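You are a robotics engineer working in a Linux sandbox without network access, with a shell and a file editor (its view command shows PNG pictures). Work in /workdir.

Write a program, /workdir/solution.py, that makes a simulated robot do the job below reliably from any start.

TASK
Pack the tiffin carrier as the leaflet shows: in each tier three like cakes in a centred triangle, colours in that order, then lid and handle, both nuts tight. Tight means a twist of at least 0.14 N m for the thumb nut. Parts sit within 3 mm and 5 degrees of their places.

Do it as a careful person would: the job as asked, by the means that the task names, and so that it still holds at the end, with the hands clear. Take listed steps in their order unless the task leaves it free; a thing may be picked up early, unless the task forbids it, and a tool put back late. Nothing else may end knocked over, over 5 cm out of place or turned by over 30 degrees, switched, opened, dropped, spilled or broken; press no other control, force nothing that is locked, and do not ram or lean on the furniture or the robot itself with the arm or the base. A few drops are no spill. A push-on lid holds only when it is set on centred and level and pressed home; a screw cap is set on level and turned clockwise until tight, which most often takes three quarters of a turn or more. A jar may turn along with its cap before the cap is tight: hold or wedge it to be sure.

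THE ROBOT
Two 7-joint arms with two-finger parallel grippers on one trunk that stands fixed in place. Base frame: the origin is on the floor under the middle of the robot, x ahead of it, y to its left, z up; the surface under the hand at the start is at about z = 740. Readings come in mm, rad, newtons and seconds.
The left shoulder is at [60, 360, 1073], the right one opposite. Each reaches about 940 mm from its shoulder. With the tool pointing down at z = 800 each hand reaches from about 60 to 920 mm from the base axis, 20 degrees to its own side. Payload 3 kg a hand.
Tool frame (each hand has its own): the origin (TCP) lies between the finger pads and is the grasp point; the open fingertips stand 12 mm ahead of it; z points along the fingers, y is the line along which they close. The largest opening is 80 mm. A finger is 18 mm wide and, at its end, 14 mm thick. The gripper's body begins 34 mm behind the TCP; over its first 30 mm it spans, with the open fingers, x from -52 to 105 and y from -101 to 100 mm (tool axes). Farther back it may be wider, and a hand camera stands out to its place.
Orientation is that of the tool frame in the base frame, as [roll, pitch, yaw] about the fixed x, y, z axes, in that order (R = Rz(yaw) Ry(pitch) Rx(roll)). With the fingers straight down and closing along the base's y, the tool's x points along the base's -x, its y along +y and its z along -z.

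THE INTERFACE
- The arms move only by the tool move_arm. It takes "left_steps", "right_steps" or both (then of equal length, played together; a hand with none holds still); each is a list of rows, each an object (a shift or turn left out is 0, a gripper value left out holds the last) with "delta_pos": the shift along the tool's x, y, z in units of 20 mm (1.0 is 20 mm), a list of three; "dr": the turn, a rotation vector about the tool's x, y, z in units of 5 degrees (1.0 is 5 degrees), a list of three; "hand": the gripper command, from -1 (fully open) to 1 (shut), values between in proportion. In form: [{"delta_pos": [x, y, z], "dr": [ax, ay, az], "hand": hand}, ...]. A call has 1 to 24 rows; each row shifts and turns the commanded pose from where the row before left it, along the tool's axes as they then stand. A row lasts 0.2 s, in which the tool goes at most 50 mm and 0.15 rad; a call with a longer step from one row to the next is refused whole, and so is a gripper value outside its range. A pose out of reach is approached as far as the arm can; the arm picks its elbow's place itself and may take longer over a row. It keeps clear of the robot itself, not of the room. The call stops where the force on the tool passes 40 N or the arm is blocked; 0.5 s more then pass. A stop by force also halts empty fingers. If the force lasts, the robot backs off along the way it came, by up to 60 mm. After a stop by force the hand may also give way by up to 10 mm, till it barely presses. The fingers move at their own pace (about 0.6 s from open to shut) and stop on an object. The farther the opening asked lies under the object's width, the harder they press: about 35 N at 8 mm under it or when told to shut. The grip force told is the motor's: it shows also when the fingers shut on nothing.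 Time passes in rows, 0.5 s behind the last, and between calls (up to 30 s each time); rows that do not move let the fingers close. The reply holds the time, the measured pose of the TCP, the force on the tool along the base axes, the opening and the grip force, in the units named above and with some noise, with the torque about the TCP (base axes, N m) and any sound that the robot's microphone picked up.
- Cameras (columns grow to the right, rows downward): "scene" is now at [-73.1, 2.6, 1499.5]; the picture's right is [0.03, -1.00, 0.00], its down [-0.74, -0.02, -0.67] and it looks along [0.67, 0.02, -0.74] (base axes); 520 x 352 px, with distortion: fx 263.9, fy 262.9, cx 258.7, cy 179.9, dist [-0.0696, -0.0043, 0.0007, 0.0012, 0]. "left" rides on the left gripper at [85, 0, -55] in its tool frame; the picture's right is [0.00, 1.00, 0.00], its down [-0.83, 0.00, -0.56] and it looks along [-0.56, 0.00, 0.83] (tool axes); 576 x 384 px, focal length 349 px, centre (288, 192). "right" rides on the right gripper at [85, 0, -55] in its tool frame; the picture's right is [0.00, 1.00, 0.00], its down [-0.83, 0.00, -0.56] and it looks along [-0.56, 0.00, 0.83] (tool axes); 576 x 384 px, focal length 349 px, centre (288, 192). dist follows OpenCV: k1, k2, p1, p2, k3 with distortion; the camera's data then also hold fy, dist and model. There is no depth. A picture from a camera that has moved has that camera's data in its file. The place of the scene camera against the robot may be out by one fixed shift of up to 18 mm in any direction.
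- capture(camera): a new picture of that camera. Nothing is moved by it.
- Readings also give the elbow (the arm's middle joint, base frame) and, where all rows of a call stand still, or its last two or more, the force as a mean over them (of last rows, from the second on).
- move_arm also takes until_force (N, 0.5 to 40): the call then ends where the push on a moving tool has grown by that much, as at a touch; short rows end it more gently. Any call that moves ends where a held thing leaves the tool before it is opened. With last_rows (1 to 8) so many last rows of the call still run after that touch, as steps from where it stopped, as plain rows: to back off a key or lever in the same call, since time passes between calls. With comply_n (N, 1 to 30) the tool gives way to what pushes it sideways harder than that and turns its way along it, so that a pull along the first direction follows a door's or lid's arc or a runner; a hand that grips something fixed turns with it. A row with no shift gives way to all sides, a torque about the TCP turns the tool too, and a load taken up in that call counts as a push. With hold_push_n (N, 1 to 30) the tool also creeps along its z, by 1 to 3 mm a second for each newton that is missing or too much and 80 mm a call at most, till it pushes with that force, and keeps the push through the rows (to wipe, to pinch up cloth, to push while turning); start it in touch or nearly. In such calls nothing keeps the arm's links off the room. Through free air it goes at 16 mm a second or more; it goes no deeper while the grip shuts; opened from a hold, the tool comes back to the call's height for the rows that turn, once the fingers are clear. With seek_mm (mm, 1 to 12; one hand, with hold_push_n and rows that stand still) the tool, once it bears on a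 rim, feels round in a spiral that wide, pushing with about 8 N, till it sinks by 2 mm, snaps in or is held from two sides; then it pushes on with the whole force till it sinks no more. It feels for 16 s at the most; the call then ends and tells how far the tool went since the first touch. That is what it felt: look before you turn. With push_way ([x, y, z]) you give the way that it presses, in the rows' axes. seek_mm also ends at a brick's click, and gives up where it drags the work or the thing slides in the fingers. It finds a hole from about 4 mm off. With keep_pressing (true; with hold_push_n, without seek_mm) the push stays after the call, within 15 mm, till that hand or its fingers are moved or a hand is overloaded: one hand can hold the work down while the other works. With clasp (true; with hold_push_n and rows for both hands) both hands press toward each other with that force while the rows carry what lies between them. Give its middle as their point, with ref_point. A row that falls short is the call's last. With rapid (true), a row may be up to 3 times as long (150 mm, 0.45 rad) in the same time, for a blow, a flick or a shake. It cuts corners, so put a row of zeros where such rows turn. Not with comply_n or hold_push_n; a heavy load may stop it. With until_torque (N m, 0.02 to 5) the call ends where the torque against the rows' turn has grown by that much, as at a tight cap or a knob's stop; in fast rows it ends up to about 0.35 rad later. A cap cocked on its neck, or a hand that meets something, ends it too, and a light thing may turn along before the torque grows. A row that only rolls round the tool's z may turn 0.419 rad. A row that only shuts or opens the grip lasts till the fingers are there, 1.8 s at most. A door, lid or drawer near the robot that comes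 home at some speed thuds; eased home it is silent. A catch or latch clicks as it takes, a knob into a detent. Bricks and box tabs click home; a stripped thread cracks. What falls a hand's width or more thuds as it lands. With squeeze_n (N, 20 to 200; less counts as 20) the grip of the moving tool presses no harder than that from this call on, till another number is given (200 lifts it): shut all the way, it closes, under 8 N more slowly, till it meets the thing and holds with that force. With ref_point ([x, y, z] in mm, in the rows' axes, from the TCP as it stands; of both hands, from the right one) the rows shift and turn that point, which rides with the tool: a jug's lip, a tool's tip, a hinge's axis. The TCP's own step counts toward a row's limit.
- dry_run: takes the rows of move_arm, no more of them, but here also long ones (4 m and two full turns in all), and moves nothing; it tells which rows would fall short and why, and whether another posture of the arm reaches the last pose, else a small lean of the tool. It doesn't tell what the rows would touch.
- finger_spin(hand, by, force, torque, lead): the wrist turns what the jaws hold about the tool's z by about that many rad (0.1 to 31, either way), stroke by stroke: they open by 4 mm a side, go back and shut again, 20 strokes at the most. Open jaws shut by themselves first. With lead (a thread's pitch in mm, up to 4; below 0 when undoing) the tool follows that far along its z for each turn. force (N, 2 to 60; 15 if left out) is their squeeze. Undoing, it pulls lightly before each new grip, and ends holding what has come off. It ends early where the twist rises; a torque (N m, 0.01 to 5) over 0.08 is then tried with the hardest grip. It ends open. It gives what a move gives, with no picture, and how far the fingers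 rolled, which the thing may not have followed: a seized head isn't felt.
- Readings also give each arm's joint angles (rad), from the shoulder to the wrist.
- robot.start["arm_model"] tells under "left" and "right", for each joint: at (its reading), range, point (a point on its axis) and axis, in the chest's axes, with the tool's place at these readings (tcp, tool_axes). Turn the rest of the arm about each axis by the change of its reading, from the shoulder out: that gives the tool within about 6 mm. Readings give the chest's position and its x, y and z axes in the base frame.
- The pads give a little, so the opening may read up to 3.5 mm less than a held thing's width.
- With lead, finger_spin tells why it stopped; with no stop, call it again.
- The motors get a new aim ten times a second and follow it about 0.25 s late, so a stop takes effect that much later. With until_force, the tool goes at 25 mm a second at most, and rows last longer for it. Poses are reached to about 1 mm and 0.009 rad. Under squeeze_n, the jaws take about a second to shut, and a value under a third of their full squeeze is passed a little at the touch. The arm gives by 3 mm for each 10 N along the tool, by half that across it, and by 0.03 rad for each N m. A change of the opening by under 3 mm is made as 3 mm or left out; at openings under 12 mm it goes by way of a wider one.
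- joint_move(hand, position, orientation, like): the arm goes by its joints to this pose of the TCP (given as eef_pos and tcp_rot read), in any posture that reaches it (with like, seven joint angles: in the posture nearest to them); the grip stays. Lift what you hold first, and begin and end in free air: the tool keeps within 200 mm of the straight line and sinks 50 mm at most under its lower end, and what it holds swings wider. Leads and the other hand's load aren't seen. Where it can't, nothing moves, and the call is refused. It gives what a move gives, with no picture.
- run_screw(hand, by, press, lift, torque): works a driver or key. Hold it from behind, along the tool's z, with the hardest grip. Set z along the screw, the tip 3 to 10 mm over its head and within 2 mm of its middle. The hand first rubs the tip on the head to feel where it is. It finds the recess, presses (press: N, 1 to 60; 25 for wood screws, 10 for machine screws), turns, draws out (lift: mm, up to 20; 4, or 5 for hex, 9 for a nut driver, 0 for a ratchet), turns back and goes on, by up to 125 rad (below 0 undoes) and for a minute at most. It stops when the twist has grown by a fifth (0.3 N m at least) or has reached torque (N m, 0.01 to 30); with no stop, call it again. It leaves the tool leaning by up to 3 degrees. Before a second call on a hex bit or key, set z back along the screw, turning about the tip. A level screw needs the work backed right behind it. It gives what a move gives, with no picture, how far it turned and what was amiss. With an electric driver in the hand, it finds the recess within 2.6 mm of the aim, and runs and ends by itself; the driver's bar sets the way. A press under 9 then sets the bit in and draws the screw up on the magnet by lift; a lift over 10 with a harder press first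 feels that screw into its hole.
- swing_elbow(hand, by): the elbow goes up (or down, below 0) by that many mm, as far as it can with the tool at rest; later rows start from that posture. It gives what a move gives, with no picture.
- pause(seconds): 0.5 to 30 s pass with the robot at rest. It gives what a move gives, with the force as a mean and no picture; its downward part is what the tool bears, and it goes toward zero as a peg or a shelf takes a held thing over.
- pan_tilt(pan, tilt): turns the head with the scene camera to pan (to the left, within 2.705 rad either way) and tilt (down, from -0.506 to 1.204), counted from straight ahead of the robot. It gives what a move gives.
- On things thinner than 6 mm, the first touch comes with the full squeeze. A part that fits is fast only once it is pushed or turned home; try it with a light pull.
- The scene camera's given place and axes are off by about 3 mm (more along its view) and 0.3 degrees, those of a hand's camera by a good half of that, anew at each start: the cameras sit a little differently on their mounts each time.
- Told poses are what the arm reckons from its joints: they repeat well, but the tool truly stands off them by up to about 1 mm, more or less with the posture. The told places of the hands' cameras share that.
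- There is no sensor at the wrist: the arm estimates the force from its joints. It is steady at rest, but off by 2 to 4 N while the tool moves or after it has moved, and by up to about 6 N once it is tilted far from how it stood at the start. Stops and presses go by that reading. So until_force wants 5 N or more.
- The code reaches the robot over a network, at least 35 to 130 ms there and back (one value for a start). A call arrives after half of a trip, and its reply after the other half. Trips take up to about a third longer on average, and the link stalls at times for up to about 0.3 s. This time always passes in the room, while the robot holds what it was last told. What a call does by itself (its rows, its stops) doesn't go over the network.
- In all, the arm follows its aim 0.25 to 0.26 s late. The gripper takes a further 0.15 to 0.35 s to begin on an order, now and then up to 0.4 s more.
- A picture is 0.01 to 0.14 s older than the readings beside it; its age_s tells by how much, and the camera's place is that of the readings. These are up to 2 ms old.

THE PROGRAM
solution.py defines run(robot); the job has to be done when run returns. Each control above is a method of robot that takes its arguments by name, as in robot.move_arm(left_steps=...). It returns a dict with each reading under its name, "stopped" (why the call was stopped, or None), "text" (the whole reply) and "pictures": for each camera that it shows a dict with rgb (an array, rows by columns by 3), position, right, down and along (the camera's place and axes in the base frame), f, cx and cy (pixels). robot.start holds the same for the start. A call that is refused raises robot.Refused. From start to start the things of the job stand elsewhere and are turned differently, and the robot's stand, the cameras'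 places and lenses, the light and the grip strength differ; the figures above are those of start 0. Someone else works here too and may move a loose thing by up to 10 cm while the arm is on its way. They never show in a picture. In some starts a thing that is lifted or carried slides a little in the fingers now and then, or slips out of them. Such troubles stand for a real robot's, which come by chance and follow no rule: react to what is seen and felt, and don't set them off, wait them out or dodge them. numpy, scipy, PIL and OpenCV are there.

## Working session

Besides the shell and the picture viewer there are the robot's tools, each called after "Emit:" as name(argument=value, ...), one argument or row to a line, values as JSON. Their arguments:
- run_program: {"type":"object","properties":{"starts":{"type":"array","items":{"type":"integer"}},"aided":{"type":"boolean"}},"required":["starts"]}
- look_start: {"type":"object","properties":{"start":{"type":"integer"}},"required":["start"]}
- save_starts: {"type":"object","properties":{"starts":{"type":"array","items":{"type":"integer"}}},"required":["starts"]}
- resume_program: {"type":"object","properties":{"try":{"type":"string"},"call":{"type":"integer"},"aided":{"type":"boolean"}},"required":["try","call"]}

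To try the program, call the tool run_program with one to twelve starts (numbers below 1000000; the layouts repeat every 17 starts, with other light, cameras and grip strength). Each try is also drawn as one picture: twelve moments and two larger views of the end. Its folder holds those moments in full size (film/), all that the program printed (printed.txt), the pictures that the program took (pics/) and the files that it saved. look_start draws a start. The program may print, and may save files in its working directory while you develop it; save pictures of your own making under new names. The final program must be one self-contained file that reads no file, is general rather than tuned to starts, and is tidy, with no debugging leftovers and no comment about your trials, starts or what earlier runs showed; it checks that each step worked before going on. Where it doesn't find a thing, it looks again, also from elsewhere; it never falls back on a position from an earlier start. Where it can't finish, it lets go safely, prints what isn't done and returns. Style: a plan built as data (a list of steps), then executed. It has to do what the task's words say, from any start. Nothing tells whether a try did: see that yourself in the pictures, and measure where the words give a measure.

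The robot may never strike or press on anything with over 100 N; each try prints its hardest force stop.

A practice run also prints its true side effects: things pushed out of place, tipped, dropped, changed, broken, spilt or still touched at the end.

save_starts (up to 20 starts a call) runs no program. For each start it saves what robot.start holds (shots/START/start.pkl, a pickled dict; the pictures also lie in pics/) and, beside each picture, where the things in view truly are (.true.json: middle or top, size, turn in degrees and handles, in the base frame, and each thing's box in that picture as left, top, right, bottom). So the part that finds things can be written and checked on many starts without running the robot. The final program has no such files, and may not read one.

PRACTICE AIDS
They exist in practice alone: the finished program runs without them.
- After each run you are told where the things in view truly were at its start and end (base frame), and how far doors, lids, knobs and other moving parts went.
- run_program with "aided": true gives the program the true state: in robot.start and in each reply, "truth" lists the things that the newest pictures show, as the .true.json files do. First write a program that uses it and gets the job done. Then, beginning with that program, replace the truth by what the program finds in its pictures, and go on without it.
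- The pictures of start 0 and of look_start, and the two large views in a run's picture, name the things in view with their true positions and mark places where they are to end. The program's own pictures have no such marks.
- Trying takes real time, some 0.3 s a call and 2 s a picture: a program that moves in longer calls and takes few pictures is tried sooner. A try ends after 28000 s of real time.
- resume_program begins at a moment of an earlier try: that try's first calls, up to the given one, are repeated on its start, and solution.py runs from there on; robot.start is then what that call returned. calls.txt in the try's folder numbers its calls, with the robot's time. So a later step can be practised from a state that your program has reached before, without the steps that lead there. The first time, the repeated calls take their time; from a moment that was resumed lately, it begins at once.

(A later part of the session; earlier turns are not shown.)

```bash
cd /workdir; cat dev/p5_room.py dev/p7_pack.py
```

```text
# ---------------------------------------------------------------- knowing the room

# How far a thing may be off in a fit: sideways, in height, in tilt and in yaw.
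STANDING = (5, 0.5, 0.1, 5)
SURVEY = {'left': (450, 170), 'right': (-360, -80)}


def refine(thing, views, screens):
    """Fits a thing that is known to within a few mm; returns whether the views bear it out."""
    views = [view for view in views if view.shows(thing.skin[::20]).mean() > 0.3]
    views = sorted(views, key=lambda view: norm(view.eye - thing.place))[:3]
    if not views:
        return False
    search(thing, views[:1], screens, side=6)
    turned_any_way = thing.kind.period and len(thing.kind.yaws) == 1
    trials = [Thing(thing.kind, thing.pose @ pose(yaw=turn)) for turn in ((0, 60, 120) if turned_any_way else (0,))]
    for trial in trials:
        if thing.kind.period:
            search(trial, views, screens, yaw=32 if turned_any_way else 4)
            search(trial, views[:1], screens, side=2, yaw=4)
        fit({trial: STANDING}, views, screens, view_spread=1.0 if len(views) > 1 else 0.1)
    best = max(trials, key=lambda trial: trial.support)
    thing.pose, thing.support, thing.seen = best.pose, best.support, best.seen
    return thing.confirmed


class Room:
    """The things on the table as last seen, and the moves and looks that keep clear of them."""

    def __init__(self, robot):
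        readings = dict(robot.start)
        self.arms = [Arm(robot, side, readings) for side in ('left', 'right')]
        self.things, self.packed, self.table_top = [], [], None

    def one(self, kind):
        return next(thing for thing in self.things if thing.kind is kind)

    def loose(self, kind):
        return [thing for thing in self.things if thing.kind is kind and thing not in self.packed]

    def others(self, *ignored):
        return [thing for thing in self.things if thing not in ignored]

    def cloud(self, *ignored):
        return np.vstack([thing.skin for thing in self.others(*ignored)] + [np.empty((0, 3))])

    def inside_table(self, place):
        """How far the place lies from the table's edge."""
        return cv2.pointPolygonTest(self.table_top, (float(place[0]), float(place[1])), True)

    def off_tray(self, place):
        """How far the place lies outside the tray's edge."""
        trays = [thing for thing in self.things if thing.kind is TRAY]
        column = [box(*((-half, half) for half in TRAY.shape[0].half[:2]), (-1000, 1000))]
        return min((distance_to(column, carried(inverse(tray.pose), place)) for tray in trays), default=np.inf)

    def on_tray_edge(self, thing):
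        """Whether a cake may stand askew, partly on the tray and partly on the table."""
        return thing.kind in CAKES and -4 < self.off_tray(thing.place) < 22 and thing.place[2] < TABLE + 12

    def ground(self, thing):
        """Sets the thing's height to that of what it stands on."""
        level = TABLE + TRAY_TOP * np.clip((22 - self.off_tray(thing.place)) / 26, 0, 1) * (thing.kind in (*CAKES, NUT))
        for tier in self.packed:
            if tier.kind in TIERS and thing.kind in CAKES and level_distance(tier.place, thing.place) < 60:
                level = tier.place[2] + TIER_FLOOR
        thing.pose[2, 3] = level

    @staticmethod
    def clearance(arm, tool, gap, cloud, enough=25.0):
        """The least distance from the hand and forearm to the points, counted up to `enough`."""
        near = carried(inverse(tool), cloud[norm(cloud - place_of(tool)) < 280])
        beside = np.abs(near[:, :2]) - enough
        by_fingers = (beside < (11, gap / 2 + 27)).all(1) & (near[:, 2] < 12 + enough)
        by_body = (beside < 110).all(1) & (near[:, 2] < enough - 34)
        least = distance_to(hand_shape(gap), near[by_fingers | by_body]).min(initial=enough)
        least = min(least, carried(tool, HAND_CORNERS)[:, 2].min() - TABLE - TRAY_TOP)
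        wrist, elbow = arm.wrist(tool), arm.elbow(tool)
        tall = cloud[cloud[:, 2] > min(wrist[2], elbow[2]) - 100] - wrist
        along = np.clip(tall @ unit(elbow - wrist), 0, FOREARM)[:, None] * unit(elbow - wrist)
        return min(least, norm(tall - along).min(initial=np.inf) - 56)

    def travel(self, arm, target):
        """Up, across and down to the target, no higher than it takes to clear everything."""
        cloud = self.cloud(arm.load)

        def free(tool):
            if arm.load:
                near = carried(inverse(tool @ arm.hold), cloud)
                near = near[norm(near) < arm.load.kind.radius + 60]
                if distance_to(arm.load.kind.shape, near).min(initial=np.inf) < 12:
                    return False
            return self.clearance(arm, tool, arm.gap, cloud) > 15

        lowest = min(arm.place[2], target[2, 3])
        if level_distance(arm.place, place_of(target)) > 40:
            hanging = arm.place[2] - arm.load.skin[:, 2].min() if arm.load else 12
            lowest = max(lowest, TABLE + TIER_RIM + 10 + hanging)
        for height in np.arange(lowest, max(lowest, 1080) + 1, 15):
            start, end = (arm.within_reach(raised(tool, max(0, height - tool[2, 3]))) for tool in (arm.pose, target))
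            if all(free(tool) for tool in [end, start, *arm.path(start, end, 25)]):
                break
        corners = [start, end, target]
        way = arm.path(start, end, 25)
        if min(arm.ease(tool) for tool in way) < min(3, arm.ease(start), arm.ease(end)):
            corners[1:1] = [arm.within_reach(tool, 25) for tool in way[len(way) // 4::len(way) // 4 + 1]]
        for corner in corners:
            if norm(twist_between(arm.pose, corner) * (1, 1, 1, 100, 100, 100)) > 2.5:
                arm.move(corner, stride=25 if arm.load else 40)

    def park(self, arm):
        rest = tool_pose((450, 520 * arm.sign, 1110))
        if norm(arm.place - place_of(rest)) > 20:
            self.travel(arm, rest)

    def make_way_for(self, arm):
        self.park(next(other for other in self.arms if other is not arm))

    def nearest_arm(self, place):
        return min(self.arms, key=lambda arm: norm(place - arm.shoulder))

    def look_at(self, arm, target, distance, aside=0.0, lean=-10.0):
        """A view of the target from about that distance and direction, counted from the arm's own side."""
        cloud = self.cloud(arm.load)
        changes = itertools.product((0, 40, 80, 140), span(90, 15), span(40, 8))
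        for farther, turn, tip in sorted(changes, key=lambda c: 0.4 * c[0] + 0.5 * abs(c[1]) + abs(c[2])):
            tool = viewing_pose(target, distance + farther, arm.bearing_to(target) + aside + turn, lean + tip)
            if abs(lean + tip) < 36 and arm.ease(tool) > 18 and tool[2, 3] > TABLE + 70:
                if self.clearance(arm, tool, 80, cloud) > 20:
                    self.make_way_for(arm)
                    self.travel(arm, tool)
                    if arm.gap < 70 and not arm.load:
                        arm.set_gap(80)
                    return arm.look()
        raise Trouble(f'the {arm.side} hand has no place to look from')

    def recognise(self, kind, chart, known, level=TABLE):
        """Yields the things of a kind that the chart shows apart from the known ones."""
        for thing in itertools.islice(chart.find(kind, level), STOCK[kind] + 3):
            if not kind.edges:
                yield thing
                continue
            behind_leaflet = thing.place[0] > max((other.place[0] + 60 for other in known if other.kind is LEAFLET), default=np.inf)
            taken = any(other.distance(thing.place + 8 * UP) < 4 for other in known if other.kind is not TRAY)
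            if not behind_leaflet and not taken and self.inside_table(thing.place) > -20:
                if level == TABLE:
                    self.ground(thing)
                if refine(thing, chart.views, known):
                    yield thing

    def survey(self, shift=(0, 0, 0)):
        """Looks over the whole table and notes all the things that are not packed yet."""
        views = []
        for arm in self.arms:
            self.make_way_for(arm)
            arm.set_gap(80)
            outer, inner = SURVEY[arm.side]
            for x, y, lean in ((470, outer, -18), (700, outer, -8), (680, inner, -8), (470, inner, -18)):
                self.travel(arm, tool_pose(vec(x, y, 1105) + shift, 0, lean))
                views.append(arm.look())
        self.read_survey(views)

    def read_survey(self, views):
        chart = Chart(views, (260, -800), (1200, 840))
        bare = cv2.erode(np.uint8(chart.layer('table', TABLE) > 0.5), np.ones((5, 5)))
        contour = max(cv2.findContours(bare, cv2.RETR_EXTERNAL, cv2.CHAIN_APPROX_SIMPLE)[0], key=cv2.contourArea)
        self.table_top = np.float32(chart.low + chart.CELL * cv2.convexHull(contour))
        self.things = list(self.packed)
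        for kind, count in STOCK.items():
            wanted = count - sum(thing.kind is kind for thing in self.packed)
            for thing in itertools.islice(self.recognise(kind, chart, self.things), wanted):
                self.things.append(thing)

    def missing(self):
        return [kind.name for kind, count in STOCK.items() if sum(thing.kind is kind for thing in self.things) < count]

    def locate(self, arm, thing):
        """Finds a loose thing anew, near where it was last seen; returns the view that shows it."""
        close = 190 + 1.2 * thing.kind.radius
        level = thing.place[2] if thing.place[2] > TABLE + 12 else TABLE
        for distance, aside, lean in ((close, 30, -26), (380, 0, -10), (380, -70, -10)):
            view = self.look_at(arm, thing.place + 10 * UP, distance, aside * arm.sign, lean)
            chart = Chart([view], thing.place - 230, thing.place + 230)
            found = list(self.recognise(thing.kind, chart, self.others(thing), level))
            if found:
                thing.pose = min(found, key=lambda other: norm(other.place - thing.place)).pose
                return view
        raise Trouble(f'the {thing.kind.name} is not where it was')


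# ---------------------------------------------------------------- packing

# How far a thing may be off in a fit: a part of the carrier, one just set down, one in the hand.
NUDGED, JUST_SET, CAKE_SET = (1.5, 0.4, 0.1, 0.5), (3, 2, 1, 2), (3, 0.02, 0.1, 1)
IN_HAND, CAKE_IN_HAND = (2, 2, 1.5, 3), (0.02, 3, 0.1, 1)


def levelled(matrix):
    return pose(place_of(matrix), yaw_of(matrix))


class Packer(Hands):
    """Builds the carrier up, one part at a time."""

    def find_parts(self):
        for shift in ((0, 0, 0), (-40, 60, -30), (30, -70, 10)):
            self.survey(vec(*shift))
            if self.packed:
                self.find_carrier()
            if not self.missing():
                return
        raise Trouble('not found: ' + ', '.join(self.missing()))

    def ready_frame(self):
        self.make_room()
        frame = self.one(FRAME)
        for arm in self.arms:
            if not arm.mount.any():
                self.calibrate(arm)
        if toward(yaw_of(frame.pose) + 90)[0] < 0:
            frame.pose = frame.pose @ pose(yaw=180)
        self.packed = [frame]

    def find_carrier(self):
        """Finds the carrier anew, and any cake that has fallen into its top tier."""
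        top = self.carrier()[-1]
        arm = self.nearest_arm(top.place)
        views = [self.look_at(arm, top.place + 30 * UP, 300, aside * arm.sign, -25) for aside in (10, -80)]
        chart = Chart(views, top.place - 200, top.place + 200)
        found = next(self.recognise(top.kind, chart, self.others(*self.packed), top.place[2]), None)
        if found:
            turn = wrap(yaw_of(found.pose) - yaw_of(top.pose), 180) if top.kind.period else 0
            self.shift_packed(pose(found.place * (1, 1, 0), turn) @ pose(-top.place * (1, 1, 0)))
        for kind in CAKES if top.kind in TIERS else ():
            for cake in self.recognise(kind, chart, self.things, top.place[2] + TIER_FLOOR):
                if kind.name in self.missing() and level_distance(cake.place, top.place) < 50:
                    self.things.append(cake)
                    self.packed.append(cake)
        self.inspect(arm)

    def recover(self):
        """Frees both hands and takes stock afresh; an empty frame may have to be drawn near again."""
        self.restlessness = 3.0
        for arm in self.arms:
            self.free_hand(arm)
        unfilled = len(self.packed) == 1
        if unfilled:
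            self.packed = []
        self.find_parts()
        if unfilled:
            self.ready_frame()

    def carrier(self):
        """The parts by which the carrier's place is told: the frame, and the top tier or the lid."""
        return [self.one(FRAME)] + [thing for thing in self.packed if thing.kind in (*TIERS, LID)][-1:]

    def fit_carrier(self, views, fresh=()):
        """Measures the carrier anew, together with fresh parts that have just been set on it."""
        parts = [part for part in self.carrier() if part not in fresh]
        top, trial = parts[-1], Thing(parts[-1].kind, parts[-1].pose)
        search(trial, views[:1], self.others(top), side=7)
        if norm(trial.place - top.place) > 1.2:
            self.shift_packed(pose(trial.place - top.place))
        for thing in fresh:
            if thing.kind in CAKES:
                self.ground(thing)
            search(thing, views[:1], self.others(thing), side=6)
        freedom = {**dict.fromkeys(parts, NUDGED), **{thing: CAKE_SET if thing.kind in CAKES else JUST_SET for thing in fresh}}
        before = top.place
        fit(freedom, views, self.others(*freedom), view_spread=0.2)
        self.shift_packed(pose(top.place - before), freedom)
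        LOG('carrier', self.arms[0], *freedom)  # DEV
        if not top.confirmed:
            raise Trouble('the carrier is not where it was')

    def shift_packed(self, change, but=()):
        for thing in self.packed:
            if thing not in but:
                thing.pose = change @ thing.pose

    def inspect(self, arm, fresh=()):
        top = self.carrier()[-1].place * (1, 1, 0.5) + (TABLE + ROD_TOP) / 2 * UP
        self.fit_carrier([self.look_at(arm, top, 230, aside * arm.sign, -22) for aside in (10, -80)], fresh)

    def sight_load(self, arm):
        """Measures how the load sits in the fingers; returns the view and how far the load had tipped."""
        self.check_grip(arm)
        view, load = arm.look(), arm.load
        kept, slid = Thing(load.kind, load.pose), Thing(load.kind, load.pose)
        search_in_hand(slid, view, GRIPS[load.kind].play)
        for trial in (kept, slid):
            fit({trial: CAKE_IN_HAND if load.kind in CAKES else IN_HAND}, [view])
        best = slid if slid.seen > 1.15 * kept.seen else kept
        LOG('sight', arm, load, kept, slid)  # DEV
        if not best.confirmed:
            raise Trouble(f'the {load.kind.name} cannot be made out in the hand')
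        tipped = math.degrees(norm(twist_between(load.pose, best.pose)[3:]))
        load.pose = best.pose
        arm.take_up(load)
        return view, tipped

    def put(self, arm, base, seat):
        """Brings the load over its seat, aligns it by sight and lowers it there."""
        load, frame = arm.load, self.one(FRAME)

        def over_seat(height):
            goal = levelled(base.pose) @ seat
            return raised(goal, frame.place[2] + height - goal[2, 3]) @ inverse(arm.hold)

        self.travel(arm, over_seat(ROD_TOP + 14))
        self.fit_carrier([self.sight_load(arm)[0]])
        if load.kind.period:
            meeting = ROD_TOP - (EAR_UNDER if load.kind in TIERS else 0)
            for _ in range(4):
                arm.settle(over_seat(meeting + 7), within=0.45)
                LOG('aligned', arm, twist_between(arm.pose, over_seat(meeting + 7)) * [1, 1, 1, 57, 57, 57])  # DEV
                caught = arm.press(over_seat(meeting - 7), 8, stride=2)
                LOG('engaged', arm, caught)  # DEV
                if self.sight_load(arm)[1] < 2.5 and not caught:
                    break
                arm.move(over_seat(meeting + 12), stride=8)
                self.fit_carrier([self.sight_load(arm)[0]])
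            else:
                raise Trouble(f'the {load.kind.name} does not go onto the rods')
        else:
            arm.settle(over_seat(ROD_TOP + 4), within=0.8)
            arm.move(over_seat(base.place[2] - frame.place[2] + TIER_RIM + 12), stride=15)
            self.fit_carrier([self.sight_load(arm)[0]])
        self.lower(arm, levelled(base.pose) @ seat)
        LOG('seated', arm, carried(inverse(base.pose), load.place))  # DEV
        self.let_go(arm)
        load.pose = levelled(base.pose) @ pose(place_of(seat))
        self.packed.append(load)

    def bring(self, things, base, seats):
        """Takes the handiest of these things to the handiest of these seats; returns the arm that did it."""
        kind = things[0].kind

        def way_from(where, thing, seat):
            return self.transfer(thing, where, [levelled(base.pose) @ pose(seat)], GRIPS[kind].fine)

        def direct_way(thing, seat):
            return None if self.on_tray_edge(thing) else way_from(thing.pose, thing, seat)

        thing, seat = min(itertools.product(things, seats), key=lambda pair: getattr(direct_way(*pair), 'cost', np.inf))
        for _ in range(4):
            way = direct_way(thing, seat)
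            if way and kind.period:
                self.inspect(way.arm)
            way = way and self.take(thing, lambda: direct_way(thing, seat))
            if way:
                self.packed = [other for other in self.packed if other is not thing]
                self.lift(way.arm)
                self.put(way.arm, base, pose(seat, yaw_of(way.goal) - yaw_of(base.pose)))
                return way.arm
            if thing in self.packed:
                break
            LOG('staging', self.arms[0], thing)  # DEV
            self.clear_way(thing)
            if not direct_way(thing, seat):
                self.set_aside(thing, suits=lambda spot: way_from(spot, thing, seat))
        raise Trouble(f'no arm can pack the {kind.name}')

    def fill(self, kind, base_kind, seats, tolerance):
        """Brings things of a kind to their seats on the base until each seat is seen to be filled."""
        base = self.one(base_kind)

        def sits(thing, seat):
            miss = carried(inverse(levelled(base.pose)), thing.place) - seat
            return thing.confirmed and norm(miss[:2]) < tolerance and abs(miss[2]) < 2.5 and tilt_of(thing.pose) < 3

        for _ in range(len(seats) + 4):
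            placed = [thing for thing in self.packed if thing.kind is kind]
            strays = [thing for thing in placed if not any(sits(thing, seat) for seat in seats)]
            empty = [seat for seat in seats if not any(sits(thing, seat) for thing in placed)]
            LOG('fill', self.arms[0], kind.name, [np.round(carried(inverse(levelled(base.pose)), t.place), 1).tolist() for t in placed], len(strays))  # DEV
            if not empty:
                return
            if strays:
                empty = [min(empty, key=lambda seat: norm(carried(base.pose, seat) - strays[0].place))]
            arm = self.bring(strays[:1] or self.loose(kind), base, empty)
            self.inspect(arm, [thing for thing in self.packed if thing.kind is kind])
        raise Trouble(f'a {kind.name} does not stay in its place')
```

```bash
cd /workdir; cat dev/p6_hands.py dev/e3.py dev/rec.py
```

```text
# ---------------------------------------------------------------- taking and setting down

# A grip's openings: to come down with, to ask for, the least and most to expect, and to let go with.
# Its grasps are tool poses in the thing's own frame: fine ones to pack it, rough ones only to fetch it.
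# Its play is how far the thing may slide and turn in the fingers, along and about the tool's axes.
Grip = namedtuple('Grip', 'opened shut held released fine rough play')
Stance = namedtuple('Stance', 'cost tool')
Transfer = namedtuple('Transfer', 'cost arm tool gap goal')
Clearing = namedtuple('Clearing', 'cost move blockers')
FAR_LEANS = (14, 24, -14, -24, -35, -45)
EASY_REACH, ROD_REACH = 740.0, 770.0
FULL_CARRIER = skin_of([drum(65, (0, 145)), *(drum(6, (0, ROD_TOP), (x, 0)) for x in HOLES)], 10)


def from_above(height, leans, heading=0.0):
    return [tool_pose((height + min(2.5, 0.1 * abs(lean))) * UP - 0.1 * lean * toward(heading), heading, lean) for lean in leans]


def by_the_wall(radius, height, angles, leans):
    return [tool_pose(radius * toward(side * angle) + (height + 0.1 * abs(lean)) * UP, side * (angle + 90), lean)
            for angle in angles for side in (-1, 1) for lean in leans]


def cake_grip(height):
    return Grip(52, 32.8, (30, 37), 41, from_above(height, (0, 7, -7)), from_above(height - 1.5, FAR_LEANS), (0, 0, 9, 0, 0, 0))


GRIPS = {
    FRAME: Grip(24, 0, (1.2, 7), 24, by_the_wall(63, 21, (45, 70, 90, 110, 135), [0]), [], None),
    **dict.fromkeys(TIERS, Grip(26, 0, (1.2, 7), 16, by_the_wall(62.5, 37, [63], [0]),
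                                by_the_wall(62.5, 37, (45, 81, 99, 135), (0, 14, -14)), (6, 1, 8, 0, 12, 5))),
    LID: Grip(56, 0, (29, 38), 52, from_above(28.5, [0]), from_above(28.5, FAR_LEANS), (6, 0.5, 8, 0, 12, 0)),
    HANDLE: Grip(80, 0, (69, 77), 80, from_above(31, (0, 14, -14), 90), from_above(31, FAR_LEANS, 90), (6, 0.5, 8, 0, 15, 0)),
    NUT: Grip(44, 0, (21, 29), 36, from_above(15.5, [0]), from_above(15.5, FAR_LEANS), (6, 0.5, 6, 0, 12, 0)),
    ANG_KU: cake_grip(19), PANDAN: cake_grip(22), APAM: cake_grip(22),
}


def cheapest(choices):
    return min(choices, key=lambda choice: choice.cost, default=None)


class Hands(Room):
    """Chooses arms and grasps, takes things and stands them on the table."""

    def __init__(self, robot):
        super().__init__(robot)
        self.chance, self.restlessness = np.random.default_rng(1), 0.0

    @staticmethod
    def reachable(arm, kind, where, grasp):
        """Yields the tool poses for a grasp, over the turns that leave a thing at `where` looking the same."""
        for turn in range(0, 360, kind.period or 10):
            tool = where @ pose(yaw=turn) @ grasp
            ease = min(arm.ease(tool), arm.ease(raised(tool, 60)))
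            if ease > 5:
                across = max(0, -arm.sign * tool[1, 3])
                yield Stance(abs(arm.wrist_turn(tool)) / 30 + max(0, 30 - ease) / 2 + tilt_of(tool) / 4 + across / 50, tool)

    def approaches(self, thing):
        """All the arms and tool poses that could grip the thing if nothing stood around it."""
        grasps = GRIPS[thing.kind].fine + GRIPS[thing.kind].rough
        return [(arm, stance.tool) for grasp in grasps for arm in self.arms
                for stance in self.reachable(arm, thing.kind, thing.pose, grasp)]

    def movable(self):
        return [thing for thing in self.others(*self.packed) if thing.kind in GRIPS and thing.kind is not FRAME]

    def within_grasp(self, thing):
        """A test of whether a hand could get at the thing past given points, loose things apart."""
        gap, fixed = GRIPS[thing.kind].opened, self.cloud(self.one(FRAME), *self.movable())
        approaches = self.approaches(thing)
        return lambda points: any(all(self.clearance(arm, tool, gap, cloud) > 5 for cloud in (points, fixed))
                                  for arm, tool in approaches)

    def stance(self, arm, kind, where, grasp, gap, cloud):
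        """The best tool pose for a grasp that keeps clear of the points, or None."""
        choices = [Stance(cost + self.chance.uniform(0, self.restlessness), tool)
                   for cost, tool in self.reachable(arm, kind, where, grasp)]
        cloud = cloud[(level_distance(cloud, place_of(where)) < 300) | (cloud[:, 2] > TABLE + 100)]
        clear = []
        for cost, tool in sorted(choices, key=lambda choice: choice.cost):
            if not clear or cost < cheapest(clear).cost:
                room = self.clearance(arm, tool, gap, cloud, enough=12)
                if room > 1.0:
                    clear.append(Stance(cost + 2 * (12 - room), tool))
        return cheapest(clear)

    def picks(self, thing, where, grasps):
        """Yields the ways to grip a thing that stands at `where`, with the fingers less wide if need be."""
        grip, cloud = GRIPS[thing.kind], self.cloud(thing)
        for arm, grasp in itertools.product(self.arms, grasps):
            for penalty, gap in ((0, grip.opened), (30, grip.released)):
                pick = self.stance(arm, thing.kind, where, grasp, gap, cloud)
                if pick:
                    yield Transfer(pick.cost + penalty, arm, pick.tool, gap, None)
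                    break

    def transfer(self, thing, where, goals, grasps, avoid=()):
        """The best way from `where` to the first of the goals that the thing can be taken to, or None."""
        picks = sorted(self.picks(thing, where, grasps), key=lambda pick: pick.cost)[:10]
        cloud = np.vstack([self.cloud(thing), *avoid])
        for goal in goals if picks else ():
            ways = []
            for pick in picks:
                grasp = inverse(where) @ pick.tool
                put = self.stance(pick.arm, thing.kind, goal, grasp, GRIPS[thing.kind].released, cloud)
                if put:
                    ways.append(pick._replace(cost=pick.cost + put.cost, goal=put.tool @ inverse(grasp)))
            if ways:
                return cheapest(ways)
        return None

    def free_spots(self, thing, arms, avoid=()):
        """Yields poses on the bare table within reach of these arms, roomy and near ones first."""
        grid = np.array([(x, y, TABLE) for x in range(360, 860, 20) for y in range(-600, 601, 20)])
        reach = np.max([level_distance(grid, arm.shoulder) for arm in arms], 0)
        taken = cKDTree(np.vstack([self.cloud(thing), *avoid])[:, :2])
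        inside = np.array([self.inside_table(spot) for spot in grid]) - thing.kind.radius
        strain = np.maximum(0, 220 - level_distance(grid, self.one(FRAME).place)) + np.maximum(0, reach - EASY_REACH + 40)
        foot, spots = np.unique((thing.kind.skin * (1, 1, 0) / 12).round() * 12, axis=0), []
        for turn in (0, 45, 90, 135) if thing.kind.period else (0,):
            yaw = yaw_of(thing.pose) + turn
            covered = grid[:, None] + carried(pose(yaw=yaw), foot)
            room = np.minimum(taken.query(covered[..., :2], distance_upper_bound=70)[0].min(1), inside)
            cost = level_distance(grid, thing.place) + 3 * strain - 6 * np.minimum(room, 70)
            spots += [(cost[k], grid[k], yaw) for k in np.flatnonzero((room > 24) & (reach < EASY_REACH + 50))]
        tried = []
        for _, place, yaw in sorted(spots, key=lambda spot: spot[0]):
            if len(tried) < 40 and all(norm(place - other) > 45 or yaw != turned for other, turned in tried):
                tried.append((place, yaw))
                yield pose(place, yaw)

    def hover(self, way, thing, earlier_view):
        """Measures the thing once more from just above it; returns whether it is still there."""
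        arm, screens = way.arm, self.others(thing)
        self.travel(arm, raised(way.tool, 50))
        arm.set_gap(way.gap)
        view, found = arm.look(), Thing(thing.kind, thing.pose)
        search(found, [view], screens, side=5)
        fit({found: STANDING}, [view], screens)
        LOG('under', arm, thing, found)  # DEV
        if not found.confirmed:
            return False
        if norm(found.place - thing.place) < 3:
            fit({found: STANDING}, [view, earlier_view], screens, view_spread=0.3)
        thing.pose = found.pose
        self.ground(thing)
        return True

    def take(self, thing, plan):
        """Finds the thing and grips it by the way that plan() gives; returns that way, or None if there is none."""
        way = plan()
        for _ in range(5):
            arm = way.arm if way else self.nearest_arm(thing.place)
            view = self.locate(arm, thing)
            way = plan()
            if not way:
                return None
            grasp = inverse(thing.pose) @ way.tool
            if way.arm is arm and self.hover(way, thing, view):
                self.close_on(arm, thing, thing.pose @ grasp)
                LOG('taken', arm, thing, way.cost)  # DEV
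                return way
        raise Trouble(f'the {thing.kind.name} is not under the hand')

    def close_on(self, arm, thing, tool):
        arm.settle(raised(tool, 28), within=1.0)
        if arm.press(tool, 8):
            raise Trouble(f'the fingers met something above the {thing.kind.name}')
        arm.settle(tool, within=0.8)
        (arm.pinch if thing.kind in CAKES else arm.set_gap)(GRIPS[thing.kind].shut)
        arm.take_up(thing)
        if thing.kind in CAKES:
            arm.hold[1, 3] = 0
        self.check_grip(arm)

    @staticmethod
    def check_grip(arm):
        least, most = GRIPS[arm.load.kind].held
        if not (arm.holding and least < arm.gap < most):
            raise Trouble(f'the {arm.load.kind.name} is not in the hand')

    def lift(self, arm):
        arm.move(raised(arm.pose, 25), stride=10)
        self.check_grip(arm)

    def lower(self, arm, goal):
        """Lowers the load until it rests at the goal; cakes are too soft to be set down by touch."""
        tool = goal @ inverse(arm.hold)
        if arm.load.kind in CAKES:
            arm.settle(raised(tool, 6))
            arm.settle(tool)
            return
        if not arm.press(raised(tool, 8), 10, stride=5):
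            arm.settle(raised(tool, 8))
            arm.press(raised(tool, -8), 6, stride=1.5)

    @staticmethod
    def let_go(arm):
        released, arm.load = GRIPS[arm.load.kind].released, None
        arm.set_gap(released)
        arm.move(raised(arm.pose, 45), stride=12)

    def clear_way(self, thing):
        """If other loose things keep the hands from the thing, sets the fewest of them aside."""
        gap, near = GRIPS[thing.kind].opened, [other for other in self.movable() if other is not thing]
        fixed, best = self.cloud(thing, *near), Clearing(np.inf, None, [])
        for arm, tool in self.approaches(thing):
            if best.cost and self.clearance(arm, tool, gap, fixed) > 1:
                blockers = [other for other in near if self.clearance(arm, tool, gap, other.skin) < 1]
                best = cheapest([best, Clearing(len(blockers), tool, blockers)])
        for other in best.blockers:
            self.set_aside(other, avoid=[carried(best.move, skin_of(hand_shape(gap), 12))])

    def set_aside(self, thing, avoid=(), suits=np.any):
        """Stands the thing on a free spot of the table that suits the purpose."""
        grasps = GRIPS[thing.kind].fine + GRIPS[thing.kind].rough

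        def plan():
            pickers = {pick.arm for pick in self.picks(thing, thing.pose, grasps)}
            teams = [[arm] for arm in self.arms if arm in pickers] + [self.arms]
            spots = (spot for arms in teams for spot in self.free_spots(thing, arms, avoid))
            return self.transfer(thing, thing.pose, filter(suits, spots), grasps, avoid)

        way = self.take(thing, plan)
        if not way:
            raise Trouble(f'there is no way to fetch the {thing.kind.name}')
        self.lift(way.arm)
        self.stand(way.arm, way.goal)

    def stand(self, arm, goal):
        self.travel(arm, raised(goal @ inverse(arm.hold), 25))
        self.check_grip(arm)
        self.lower(arm, goal)
        self.let_go(arm)

    def free_hand(self, arm):
        """Stands whatever the hand still carries on the table, and takes the hand out of the way."""
        load = arm.load
        if load and arm.holding and load.place[2] > TABLE + TRAY_TOP + 2:
            arm.move(raised(arm.pose, 15), stride=5)
            spots = (self.stance(arm, load.kind, spot, inverse(arm.hold), GRIPS[load.kind].released, self.cloud(load))
                     for spot in self.free_spots(load, [arm]))
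            spot = next(filter(None, spots), None)
            if spot:
                self.stand(arm, spot.tool @ arm.hold)
        arm.load = None
        if arm.holding:
            arm.set_gap(arm.gap + 9)
        self.park(arm)

    def calibrate(self, arm):
        """Finds how the camera truly sits on the hand, by viewing the frame from several sides."""
        frame = self.one(FRAME)
        views = [self.look_at(arm, frame.place + 60 * UP, 270, aside * arm.sign, lean)
                 for aside, lean in ((80, -12), (0, 15), (0, -25), (-90, -12), (-175, -12))]
        sightings = [Thing(FRAME, frame.pose) for _ in views]
        for sighting, view in zip(sightings, views):
            search(sighting, [view], self.others(frame), side=10, yaw=2)
            fit({sighting: STANDING}, [view], self.others(frame))
        correction = fit({frame: STANDING}, views, self.others(frame), view_spread=0.3, mount_spread=2,
                         drifts=[frame.place - sighting.place for sighting in sightings])
        if frame.support < 0.75:
            raise Trouble('the views of the frame do not agree')
        arm.mount = arm.mount + correction

    def frame_strain(self, shift):
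        """What it costs to work with the frame shifted so: the way there, and stretching for it."""
        centre, *rods = carried(self.one(FRAME).pose, [(x, 0, 0) for x in (0, *HOLES)]) + shift
        near, far = sorted(level_distance(centre, arm.shoulder) for arm in self.arms)
        rod = max(min(level_distance(rod, arm.shoulder) for arm in self.arms) for rod in rods)
        way = norm(shift) + 40 * shift.any()
        return way + 4 * max(0, far - EASY_REACH) + 15 * max(0, rod - ROD_REACH, near - EASY_REACH)

    def frame_track(self, shift):
        """Points on the table that the frame would pass over."""
        outline = carried(self.one(FRAME).pose, np.vstack([circle(65, 0, 40), *(circle(14, 0, 8, (x, 0)) for x in HOLES)]))
        return np.vstack([outline + share * shift for share in np.linspace(0, 1, int(norm(shift) / 10) + 1)])

    def plan_drag(self, suits=lambda shift: True):
        """The best shift of the frame that suits the purpose, and the things that stand in its way."""
        frame, best = self.one(FRAME), Clearing(np.inf, vec(0, 0, 0), [])
        feet = {thing: cKDTree(thing.skin[:, :2]) for thing in self.others(frame)}
        apart = {thing: foot.query(self.frame_track(best.move)[:, :2])[0].min() for thing, foot in feet.items()}
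        yielding = {thing for thing in self.movable() if self.within_grasp(thing)(frame.skin)}
        shifts = [vec(x, y, 0) for x in range(-225, 46, 15) for y in range(-240, 241, 15)]
        for shift in sorted(shifts, key=self.frame_strain):
            if self.frame_strain(shift) >= best.cost:
                break
            track = self.frame_track(shift)[:, :2]
            blockers = [thing for thing, foot in feet.items() if foot.query(track, distance_upper_bound=40)[0].min()
                        < min(apart[thing] - 1, 35 if thing in yielding else 14)]
            cost = self.frame_strain(shift) + 50 * len(blockers)
            if cost < best.cost and set(blockers) <= yielding and self.inside_table(frame.place + shift) > 100 and suits(shift):
                best = Clearing(cost, shift, blockers)
        return best

    def frame_space(self, shift):
        """Points that are to be kept free: the frame's track, and room to work at its end."""
        return [self.frame_track(shift), self.one(FRAME).place + shift + circle(150, 0, 60)]

    def drag_frame(self, drag):
        frame = self.one(FRAME)
        if not drag.move.any():
            return
        goal = shifted(frame.pose, drag.move)
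        for thing in drag.blockers:
            self.set_aside(thing, self.frame_space(drag.move))
        way = self.take(frame, lambda: self.transfer(frame, frame.pose, [goal], GRIPS[FRAME].fine))
        if not way or level_distance(frame.place + drag.move, place_of(goal)) > 10:
            raise Trouble('the frame cannot be slid as planned')
        way.arm.move(shifted(way.arm.pose, drag.move), stride=8)
        self.let_go(way.arm)
        self.locate(way.arm, frame)

    def make_room(self):
        """Slides the frame to where the hands can work on it, fetching first what the carrier would hem in."""
        frame = self.one(FRAME)
        for _ in range(6):
            drag = self.plan_drag()
            carrier = carried(frame.pose, FULL_CARRIER) + drag.move
            tests = {thing: self.within_grasp(thing) for thing in self.movable() if thing not in drag.blockers}
            thing = next((thing for thing, test in tests.items() if not test(carrier) and test(carrier[:0])), None)
            if not thing:
                break
            space = self.frame_space(drag.move)
            self.drag_frame(self.plan_drag(lambda shift: tests[thing](frame.skin + shift)))
            self.clear_way(thing)
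            self.set_aside(thing, space)
        self.drag_frame(self.plan_drag())
TRIANGLE = [26 * toward(angle) + TIER_FLOOR * UP for angle in (90, 210, 330)]
def attempt(H, f):
    for k in range(4):
        try:
            if k: H.recover()
            return f()
        except Trouble as e:
            print('TROUBLE', H.arms[0].readings['time'], e); note('TROUBLE', e)
    raise Trouble('gave up')
def run(robot):
    H = Packer(robot); ROOM.append(H)
    try:
        TAG[0] = 'survey'; attempt(H, H.find_parts); TAG[0] = 'calib'; attempt(H, H.ready_frame)
        z = DISH_FLOOR
        for kind, cake in zip(TIERS, CAKES):
            TAG[0] = kind.name
            arm = attempt(H, lambda: H.bring([H.one(kind)], H.one(FRAME), [vec(0, 0, z)])); tier = H.one(kind); H.inspect(arm, [tier])
            t = min(truth(robot, 'tier'), key=lambda t: norm(t['centre'] - tier.place - 23 * UP)); print('TRUTH', t['centre'], t['yaw'], t['tilt'], t['foot_top_z'])
            z = t['foot_top_z'][0] - TABLE + 42
            TAG[0] = cake.name
            attempt(H, lambda: H.fill(cake, kind, TRIANGLE, 1.8))
            for t in robot.capture(camera=min(H.arms, key=lambda a: norm(a.place - tier.place)).side)['truth']:
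                if 'cake' in t['name'] and norm(t['centre'] - tier.place - 20 * UP) < 45: print('  TRUTH', carried(inverse(tier.pose), t['centre']), t['foot_top_z'], t['tilt'])
        TAG[0] = 'lid'; arm = attempt(H, lambda: H.bring([H.one(LID)], tier, [vec(0, 0, 45)])); lid = H.one(LID); H.inspect(arm, [lid])
        print('TRUTH', truth(robot, 'lid'))
        TAG[0] = 'handle'; arm = attempt(H, lambda: H.bring([H.one(HANDLE)], H.one(FRAME), [vec(0, 0, lid.place[2] - TABLE + 30)])); H.inspect(arm, [H.one(HANDLE)])
        print('TRUTH', truth(robot, 'handle'))
    except Trouble as e:
        print('TROUBLE', e)
    finally:
        save()


# ---- dev recording
import pickle
np.set_printoptions(suppress=True, precision=2, linewidth=170)
SHOTS = []
TAG = ['']
ROOM = []
def _look(self):
    r = self.robot.capture(camera=self.side)
    r['state'] = {k: v for k, v in self.readings.items() if k.startswith(('left_', 'right_', 'time'))}
    r['mount'], r['balance'] = self.mount.copy(), self.balance
    r['things'] = [(t.kind.name, t.pose.copy(), t in ROOM[0].packed, t is self.load) for t in ROOM[0].things] if ROOM else []
    SHOTS.append((TAG[0], self.side, r))
    return View(r['pictures'][self.side], self.pose, self.gap, self.mount, self.balance)
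Arm.look = _look
def save(): pickle.dump(SHOTS, open('shots.pkl', 'wb'))
def say(arm, tag=''):
    p = arm.pose
    print(arm.side[0], tag, place_of(p), 'h %.2f tilt %.2f' % (heading_of(p), tilt_of(p)), 'F', arm.reading('contact_force'), 'M', arm.reading('moment'), 'gap', arm.gap, 'grip', arm.reading('grip_force'), 't', arm.readings['time'], str(arm.readings['stopped'] or '')[:150])
def truth(robot, name=''):
    return [t for t in robot.capture(camera='scene')['truth'] if name in t['name']]
def show_truth(robot, name=''):
    for t in truth(robot, name): print('   ', {k: v for k, v in t.items() if k not in ('box', 'size')})
NOTES = []
def note(*a): NOTES.append(' '.join(map(str, a)))
def _fmt(x, arm):
    if isinstance(x, Thing):
        h = inverse(arm.pose) @ x.pose
        return '%s %s yaw %.1f %s tilt %.1f sup %.2f/%d' % (x.kind.name, x.place, yaw_of(x.pose), 'in hand %s' % place_of(h) if norm(place_of(h)) < 120 else '', tilt_of(x.pose), x.support, x.seen)
    return '%.2f' % x if isinstance(x, float) else str(x)
def LOG(tag, arm, *items):
    note('[%d]' % (len(SHOTS) - 1), '%.0fs' % arm.readings['time'], arm.side[0], tag, 'gap %.1f grip %.1f Fz %.1f' % (arm.gap, arm.reading('grip_force'), arm.reading('contact_force')[2]), '\n        '.join(_fmt(x, arm) for x in items))
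CALLS = []
_call = Arm.call
def _logged(self, control, **a):
    r = _call(self, control, **a)
    rows = a.get(self.side + '_steps', [])
    CALLS.append('[%d] %.1f %s %s n%d %s %s -> %s h %.1f t %.1f F %s M %s gap %.1f grip %.1f %s' % (len(SHOTS) - 1, r['time'], self.side[0], control, len(rows), [round(40 - 40 * x['hand'], 1) for x in rows if 'hand' in x] or '', {k: v for k, v in a.items() if 'steps' not in k} or '', self.place, heading_of(self.pose), tilt_of(self.pose), self.reading('contact_force'), self.reading('moment'), self.gap, self.reading('grip_force'), (r['stopped'] or '')[:110] + ''.join(' <%s: %s>' % (k, str(v)[:150]) for k, v in r.items() if not k.startswith(('left_', 'right_', 'time', 'chest', 'head', 'stopped', 'text', 'pictures', 'truth')))))
    return r
Arm.call = _logged
def save():
    pickle.dump(SHOTS, open('shots.pkl', 'wb')); open('notes.txt', 'w').write('\n'.join(NOTES) + '\n'); open('log.txt', 'w').write('\n'.join(CALLS) + '\n')
```

```bash
cd /workdir; ls runs/032_start4; cat runs/032_start4/notes.txt | cut -c1-220; grep -n "" runs/032_start4/log.txt | sed -n '45,140p' | cut -c1-260
```

```text
calls.txt
film
film.png
log.txt
notes.txt
pics
printed.txt
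shots.pkl
solution.py
[9] 48s r under gap 24.0 grip 0.0 Fz 0.1 frame [675.98  -6.39 739.26] yaw 90.3 in hand [ 0.43 63.36 70.64] tilt 0.0 sup 0.94/1322
        frame [675.01  -5.79 740.35] yaw 90.5 in hand [ 0.19 64.47 69.55] tilt 0.1 sup 0.90/176
[9] 54s r taken gap 4.1 grip 30.5 Fz -0.5 frame [675.39  -6.06 740.  ] yaw 90.5 in hand [-0.25 63.4  21.8 ] tilt 0.2 sup 0.94/1322
        0.13
TROUBLE the green cake is not under the hand
[25] 183s l under gap 52.1 grip 0.0 Fz -0.4 green cake [831.99  14.73 740.05] yaw -0.0 in hand [25.97  0.05 67.18] tilt 0.0 sup 0.98/277
        green cake [831.88  14.73 740.39] yaw 0.0 in hand [25.9  -0.03 66.83] tilt 0.0 sup 0.98/123
TROUBLE the left arm stopped short: None
TROUBLE the left arm stopped short: None
[35] 243s l under gap 52.1 grip 0.1 Fz 0.5 green cake [832.18  14.98 740.07] yaw -0.0 in hand [27.23  0.07 67.05] tilt 0.0 sup 0.99/284
        green cake [831.89  14.93 740.34] yaw 0.0 in hand [27.26 -0.18 66.75] tilt 0.0 sup 0.98/123
TROUBLE the left arm stopped short: stopped in row 4 (left hand): the arm was blocked (forearm on something outside); the commanded pose is now the measured one
45:[15] 127.4 l move_arm n3   -> [771.3   9.2 904.2] h 6.3 t 13.7 F [-0.6 -1.2 -0.9] M [ 0.1  -0.14  0.14] gap 79.9 grip 0.0  <left joints allow a turn about the tool's z of: [4.538, -1.745]>
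46:[15] 131.5 l move_arm n17   -> [ 449.4  520.5 1109.7] h -0.1 t 0.1 F [-0.1 -1.3 -1.6] M [0.   0.22 0.14] gap 79.9 grip 0.0  <left joints allow a turn about the tool's z of: [4.189, -2.443]>
47:[15] 132.5 l move_arm n2 [80.0]  -> [ 449.6  520.2 1109.7] h -0.1 t 0.1 F [-0.9 -1.1 -1.7] M [-0.02  0.15  0.12] gap 79.9 grip 0.1  <left joints allow a turn about the tool's z of: [4.189, -2.443]>
48:[15] 134.0 l move_arm n4   -> [ 469.7  449.  1104.4] h 0.2 t 17.9 F [-0.6 -1.1 -0.1] M [-0.12  0.09  0.04] gap 79.9 grip 0.1  <left joints allow a turn about the tool's z of: [4.538, -2.269]>
49:[16] 136.2 l move_arm n7   -> [ 700.4  449.8 1104.9] h -0.0 t 7.9 F [-0.2 -1.1  0. ] M [-0.22 -0.07 -0.09] gap 79.9 grip 0.1  <left joints allow a turn about the tool's z of: [3.491, -2.443]>
50:[17] 138.9 l move_arm n9   -> [ 678.9  170.2 1104.2] h -0.0 t 7.9 F [-0.5 -1.  -0.3] M [-0.01  0.02 -0.04] gap 79.9 grip 0.1  <left joints allow a turn about the tool's z of: [4.014, -1.92]>
51:[18] 141.0 l move_arm n7   -> [ 470.   170.2 1106. ] h -0.0 t 17.9 F [-0.1 -0.4 -1.5] M [-0.37  0.1   0.09] gap 79.9 grip 0.1  <left joints allow a turn about the tool's z of: [4.014, -1.571]>
52:[19] 144.0 l move_arm n10   -> [ 450.1  520.5 1110.4] h -0.0 t 0.4 F [-0.3 -0.7 -0.8] M [-0.2   0.06  0.  ] gap 79.9 grip 0.0  <left joints allow a turn about the tool's z of: [4.189, -2.443]>
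53:[19] 145.0 r move_arm n2 [80.0]  -> [ 450.  -519.9 1110.5] h 0.2 t 0.1 F [ 0.1  0.5 -0.7] M [-0.06  0.08 -0.05] gap 79.9 grip 0.0  <right joints allow a turn about the tool's z of: [2.618, -4.189]>
54:[19] 147.0 r move_arm n6   -> [ 470.9 -359.4 1104.5] h 0.0 t 17.9 F [0.7 1.7 0.8] M [-0.22 -0.14 -0.04] gap 79.9 grip 0.0  <right joints allow a turn about the tool's z of: [2.094, -3.665]>
55:[20] 149.1 r move_arm n7   -> [ 699.4 -361.3 1103.8] h 0.0 t 8.3 F [-0.5 -0.5 -0.5] M [ 0.27  0.13 -0.3 ] gap 79.9 grip 0.0  <right joints allow a turn about the tool's z of: [2.094, -3.665]>
56:[21] 151.6 r move_arm n9   -> [ 680.8  -79.  1106.1] h -0.1 t 7.7 F [ 1.2  0.1 -0.1] M [ 0.16  0.17 -0.05] gap 79.9 grip 0.1  <right joints allow a turn about the tool's z of: [1.745, -4.363]>
57:[22] 153.7 r move_arm n7   -> [ 470.4  -79.7 1105.9] h -0.0 t 18.2 F [ 0.2 -0.4  0.5] M [ 0.2  -0.04 -0.2 ] gap 79.9 grip 0.0  <right joints allow a turn about the tool's z of: [1.571, -4.014]>
58:[23] 169.3 r move_arm n13   -> [ 449.5 -520.7 1108.8] h 0.0 t 0.2 F [ 2.5  0.9 -0.7] M [ 0.01  0.31 -0.05] gap 79.9 grip 0.0  <right joints allow a turn about the tool's z of: [2.443, -4.189]>
59:[23] 173.5 l move_arm n17   -> [770.7   9.8 903.7] h 5.9 t 14.2 F [-0.6 -1.   0.8] M [-0.06  0.18  0.15] gap 79.9 grip 0.0  <left joints allow a turn about the tool's z of: [4.538, -1.745]>
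60:[23] 174.7 l move_arm n3   -> [770.7   9.5 858.5] h 5.9 t 14.2 F [-1.8 -2.4 -0.3] M [0.18 0.12 0.05] gap 79.9 grip 0.1  <left joints allow a turn about the tool's z of: [4.538, -1.745]>
61:[24] 177.2 l move_arm n3   -> [770.4   9.5 933.3] h 5.9 t 14.2 F [-2.5 -1.  -0.2] M [ 0.   -0.02  0.05] gap 79.9 grip 0.0  <left joints allow a turn about the tool's z of: [4.538, -1.745]>
62:[24] 179.8 l move_arm n10   -> [830.3  16.3 933.4] h -49.7 t 23.9 F [ 0.2 -0.5  0.1] M [-0.09  0.09  0.02] gap 79.9 grip 0.1  <left joints allow a turn about the tool's z of: [3.316, -2.793]>
63:[24] 181.4 l move_arm n5   -> [830.   17.2 812.1] h -50.1 t 23.7 F [-0.3 -2.9 -0.6] M [0.22 0.38 0.13] gap 79.9 grip 0.1  <left joints allow a turn about the tool's z of: [3.316, -2.967]>
64:[24] 182.8 l move_arm n2 [52.0]  -> [830.   17.2 812. ] h -50.1 t 23.7 F [-0.5 -3.  -0.4] M [0.23 0.37 0.13] gap 52.1 grip 0.0  <left joints allow a turn about the tool's z of: [3.316, -2.967]>
65:[25] 184.4 l move_arm n4   -> [832.2  15.4 797.3] h -50.1 t 24.8 F [-1.5 -0.7 -0.2] M [-0.03  0.18  0.08] gap 52.1 grip 0.0  <left joints allow a turn about the tool's z of: [3.316, -2.967]> <the left forearm leant on something, up to 20 N: >
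66:[25] 185.9 l move_arm n4   -> [830.8  15.  877.5] h -50.1 t 24.3 F [-1.9 -2.6 -0.2] M [ 0.05 -0.05  0.25] gap 52.1 grip 0.0  <left joints allow a turn about the tool's z of: [3.316, -2.967]> <the left forearm leant on something, up to 20 N: >
67:[25] 190.2 l move_arm n18   -> [ 448.5  518.3 1111.2] h -0.1 t 0.2 F [-1.4 -0.9  0.1] M [-0.03  0.15  0.08] gap 52.1 grip 0.1  <left joints allow a turn about the tool's z of: [4.189, -2.618]>
68:[25] 191.2 l move_arm n2   -> [ 450.3  519.9 1110.2] h 0.2 t 0.4 F [-2.8  0.7  0.4] M [-0.22 -0.02  0.28] gap 52.1 grip 0.0  <left joints allow a turn about the tool's z of: [4.189, -2.618]>
69:[25] 192.5 l move_arm n2 [80.0]  -> [ 450.3  519.9 1110.3] h 0.2 t 0.4 F [-2.8  0.7  0.4] M [-0.22 -0.03  0.28] gap 79.9 grip 0.0  <left joints allow a turn about the tool's z of: [4.189, -2.618]>
70:[25] 193.9 l move_arm n4   -> [ 469.5  449.6 1105.3] h 0.1 t 17.9 F [-0.5 -0.1  0.9] M [-0.32  0.04  0.11] gap 79.9 grip 0.0  <left joints allow a turn about the tool's z of: [3.491, -2.269]>
71:[26] 196.2 l move_arm n7   -> [ 700.7  450.3 1104.9] h -0.1 t 8.2 F [ 0.7 -2.6 -0.9] M [0.02 0.37 0.06] gap 79.9 grip 0.1  <left joints allow a turn about the tool's z of: [3.665, -2.269]>
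72:[27] 198.9 l move_arm n9   -> [ 680.4  170.5 1104.6] h 0.1 t 7.8 F [ 0.  -1.4  0.5] M [-0.1   0.1  -0.02] gap 79.9 grip 0.0  <left joints allow a turn about the tool's z of: [4.363, -1.745]>
73:[28] 201.0 l move_arm n7   -> [ 469.6  170.4 1105.4] h 0.0 t 17.9 F [-1.2 -1.4 -0.8] M [-0.06 -0.03 -0.12] gap 79.9 grip 0.0  <left joints allow a turn about the tool's z of: [4.014, -1.745]>
74:[29] 203.7 l move_arm n10   -> [ 450.7  519.7 1108.3] h 0.1 t 0.1 F [-2.5 -0.4 -0.8] M [-0.16 -0.14  0.38] gap 79.9 grip 0.0  <left joints allow a turn about the tool's z of: [4.189, -2.618]>
75:[29] 204.6 r move_arm n2 [80.0]  -> [ 449.7 -520.6 1108.7] h 0.0 t 0.2 F [-0.2  0.9 -0.1] M [-0.05  0.14 -0.16] gap 79.9 grip 0.1  <right joints allow a turn about the tool's z of: [2.443, -4.189]>
76:[29] 206.6 r move_arm n6   -> [ 470.2 -359.8 1105.7] h -0.0 t 17.9 F [-2.3  1.  -0.4] M [ 0.02 -0.15 -0.16] gap 79.9 grip 0.0  <right joints allow a turn about the tool's z of: [2.094, -4.712]>
77:[30] 208.8 r move_arm n7   -> [ 699.8 -360.4 1105.5] h 0.0 t 8.0 F [ 0.9  0.7 -1.4] M [0.   0.29 0.02] gap 79.9 grip 0.0  <right joints allow a turn about the tool's z of: [2.094, -3.665]>
78:[31] 211.5 r move_arm n9   -> [ 681.3  -79.7 1105.4] h 0.0 t 8.0 F [-0.1  0.9  0.7] M [-0.06  0.05  0.  ] gap 79.9 grip 0.1  <right joints allow a turn about the tool's z of: [1.745, -4.189]>
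79:[32] 213.6 r move_arm n7   -> [ 469.9  -79.  1105.3] h -0.3 t 17.7 F [-0.5  1.3 -1.1] M [-0.03  0.07 -0.08] gap 79.9 grip 0.1  <right joints allow a turn about the tool's z of: [1.571, -4.014]>
80:[33] 229.0 r move_arm n13   -> [ 450.4 -521.3 1109.8] h 0.2 t 0.2 F [-0.5  2.  -0.8] M [-0.15  0.04 -0.12] gap 79.9 grip 0.1  <right joints allow a turn about the tool's z of: [2.443, -4.189]>
81:[33] 233.4 l move_arm n17   -> [768.6   8.3 903.7] h 6.0 t 13.7 F [ 0.7 -1.2 -0.5] M [-0.12  0.31  0.22] gap 79.9 grip 0.0  <left joints allow a turn about the tool's z of: [4.538, -1.745]>
82:[33] 234.5 l move_arm n3   -> [769.8   9.4 858.7] h 6.0 t 14.3 F [ 0.5 -0.7  0. ] M [0.02 0.21 0.04] gap 79.9 grip 0.1  <left joints allow a turn about the tool's z of: [4.712, -1.745]>
83:[34] 237.1 l move_arm n3   -> [770.   10.2 933.3] h 6.0 t 14.2 F [ 0.3 -0.8 -0.2] M [-0.2   0.31  0.13] gap 79.9 grip 0.1  <left joints allow a turn about the tool's z of: [4.538, -1.745]>
84:[34] 239.7 l move_arm n10   -> [830.8  15.7 933.1] h -50.1 t 24.1 F [-0.8 -1.1  0.3] M [0.02 0.06 0.1 ] gap 79.9 grip 0.0  <left joints allow a turn about the tool's z of: [3.491, -2.793]>
85:[34] 241.3 l move_arm n5   -> [830.6  16.9 812.5] h -50.1 t 24.0 F [-1.4 -0.8  0.6] M [-0.11  0.08 -0.09] gap 79.9 grip 0.1  <left joints allow a turn about the tool's z of: [3.316, -2.793]>
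86:[34] 242.7 l move_arm n2 [52.0]  -> [830.6  16.8 812.4] h -50.1 t 24.0 F [-1.  -0.6  0.5] M [-0.13  0.1  -0.1 ] gap 52.1 grip 0.1  <left joints allow a turn about the tool's z of: [3.316, -2.793]>
87:[35] 244.3 l move_arm n4   -> [832.2  16.9 797. ] h -50.0 t 24.3 F [-1.6 -2.2  0.5] M [0.09 0.03 0.17] gap 52.1 grip 0.1 stopped in row 4 (left hand): the arm was blocked (forearm on something outside); the commanded pose is now th <left joints allow a turn
```

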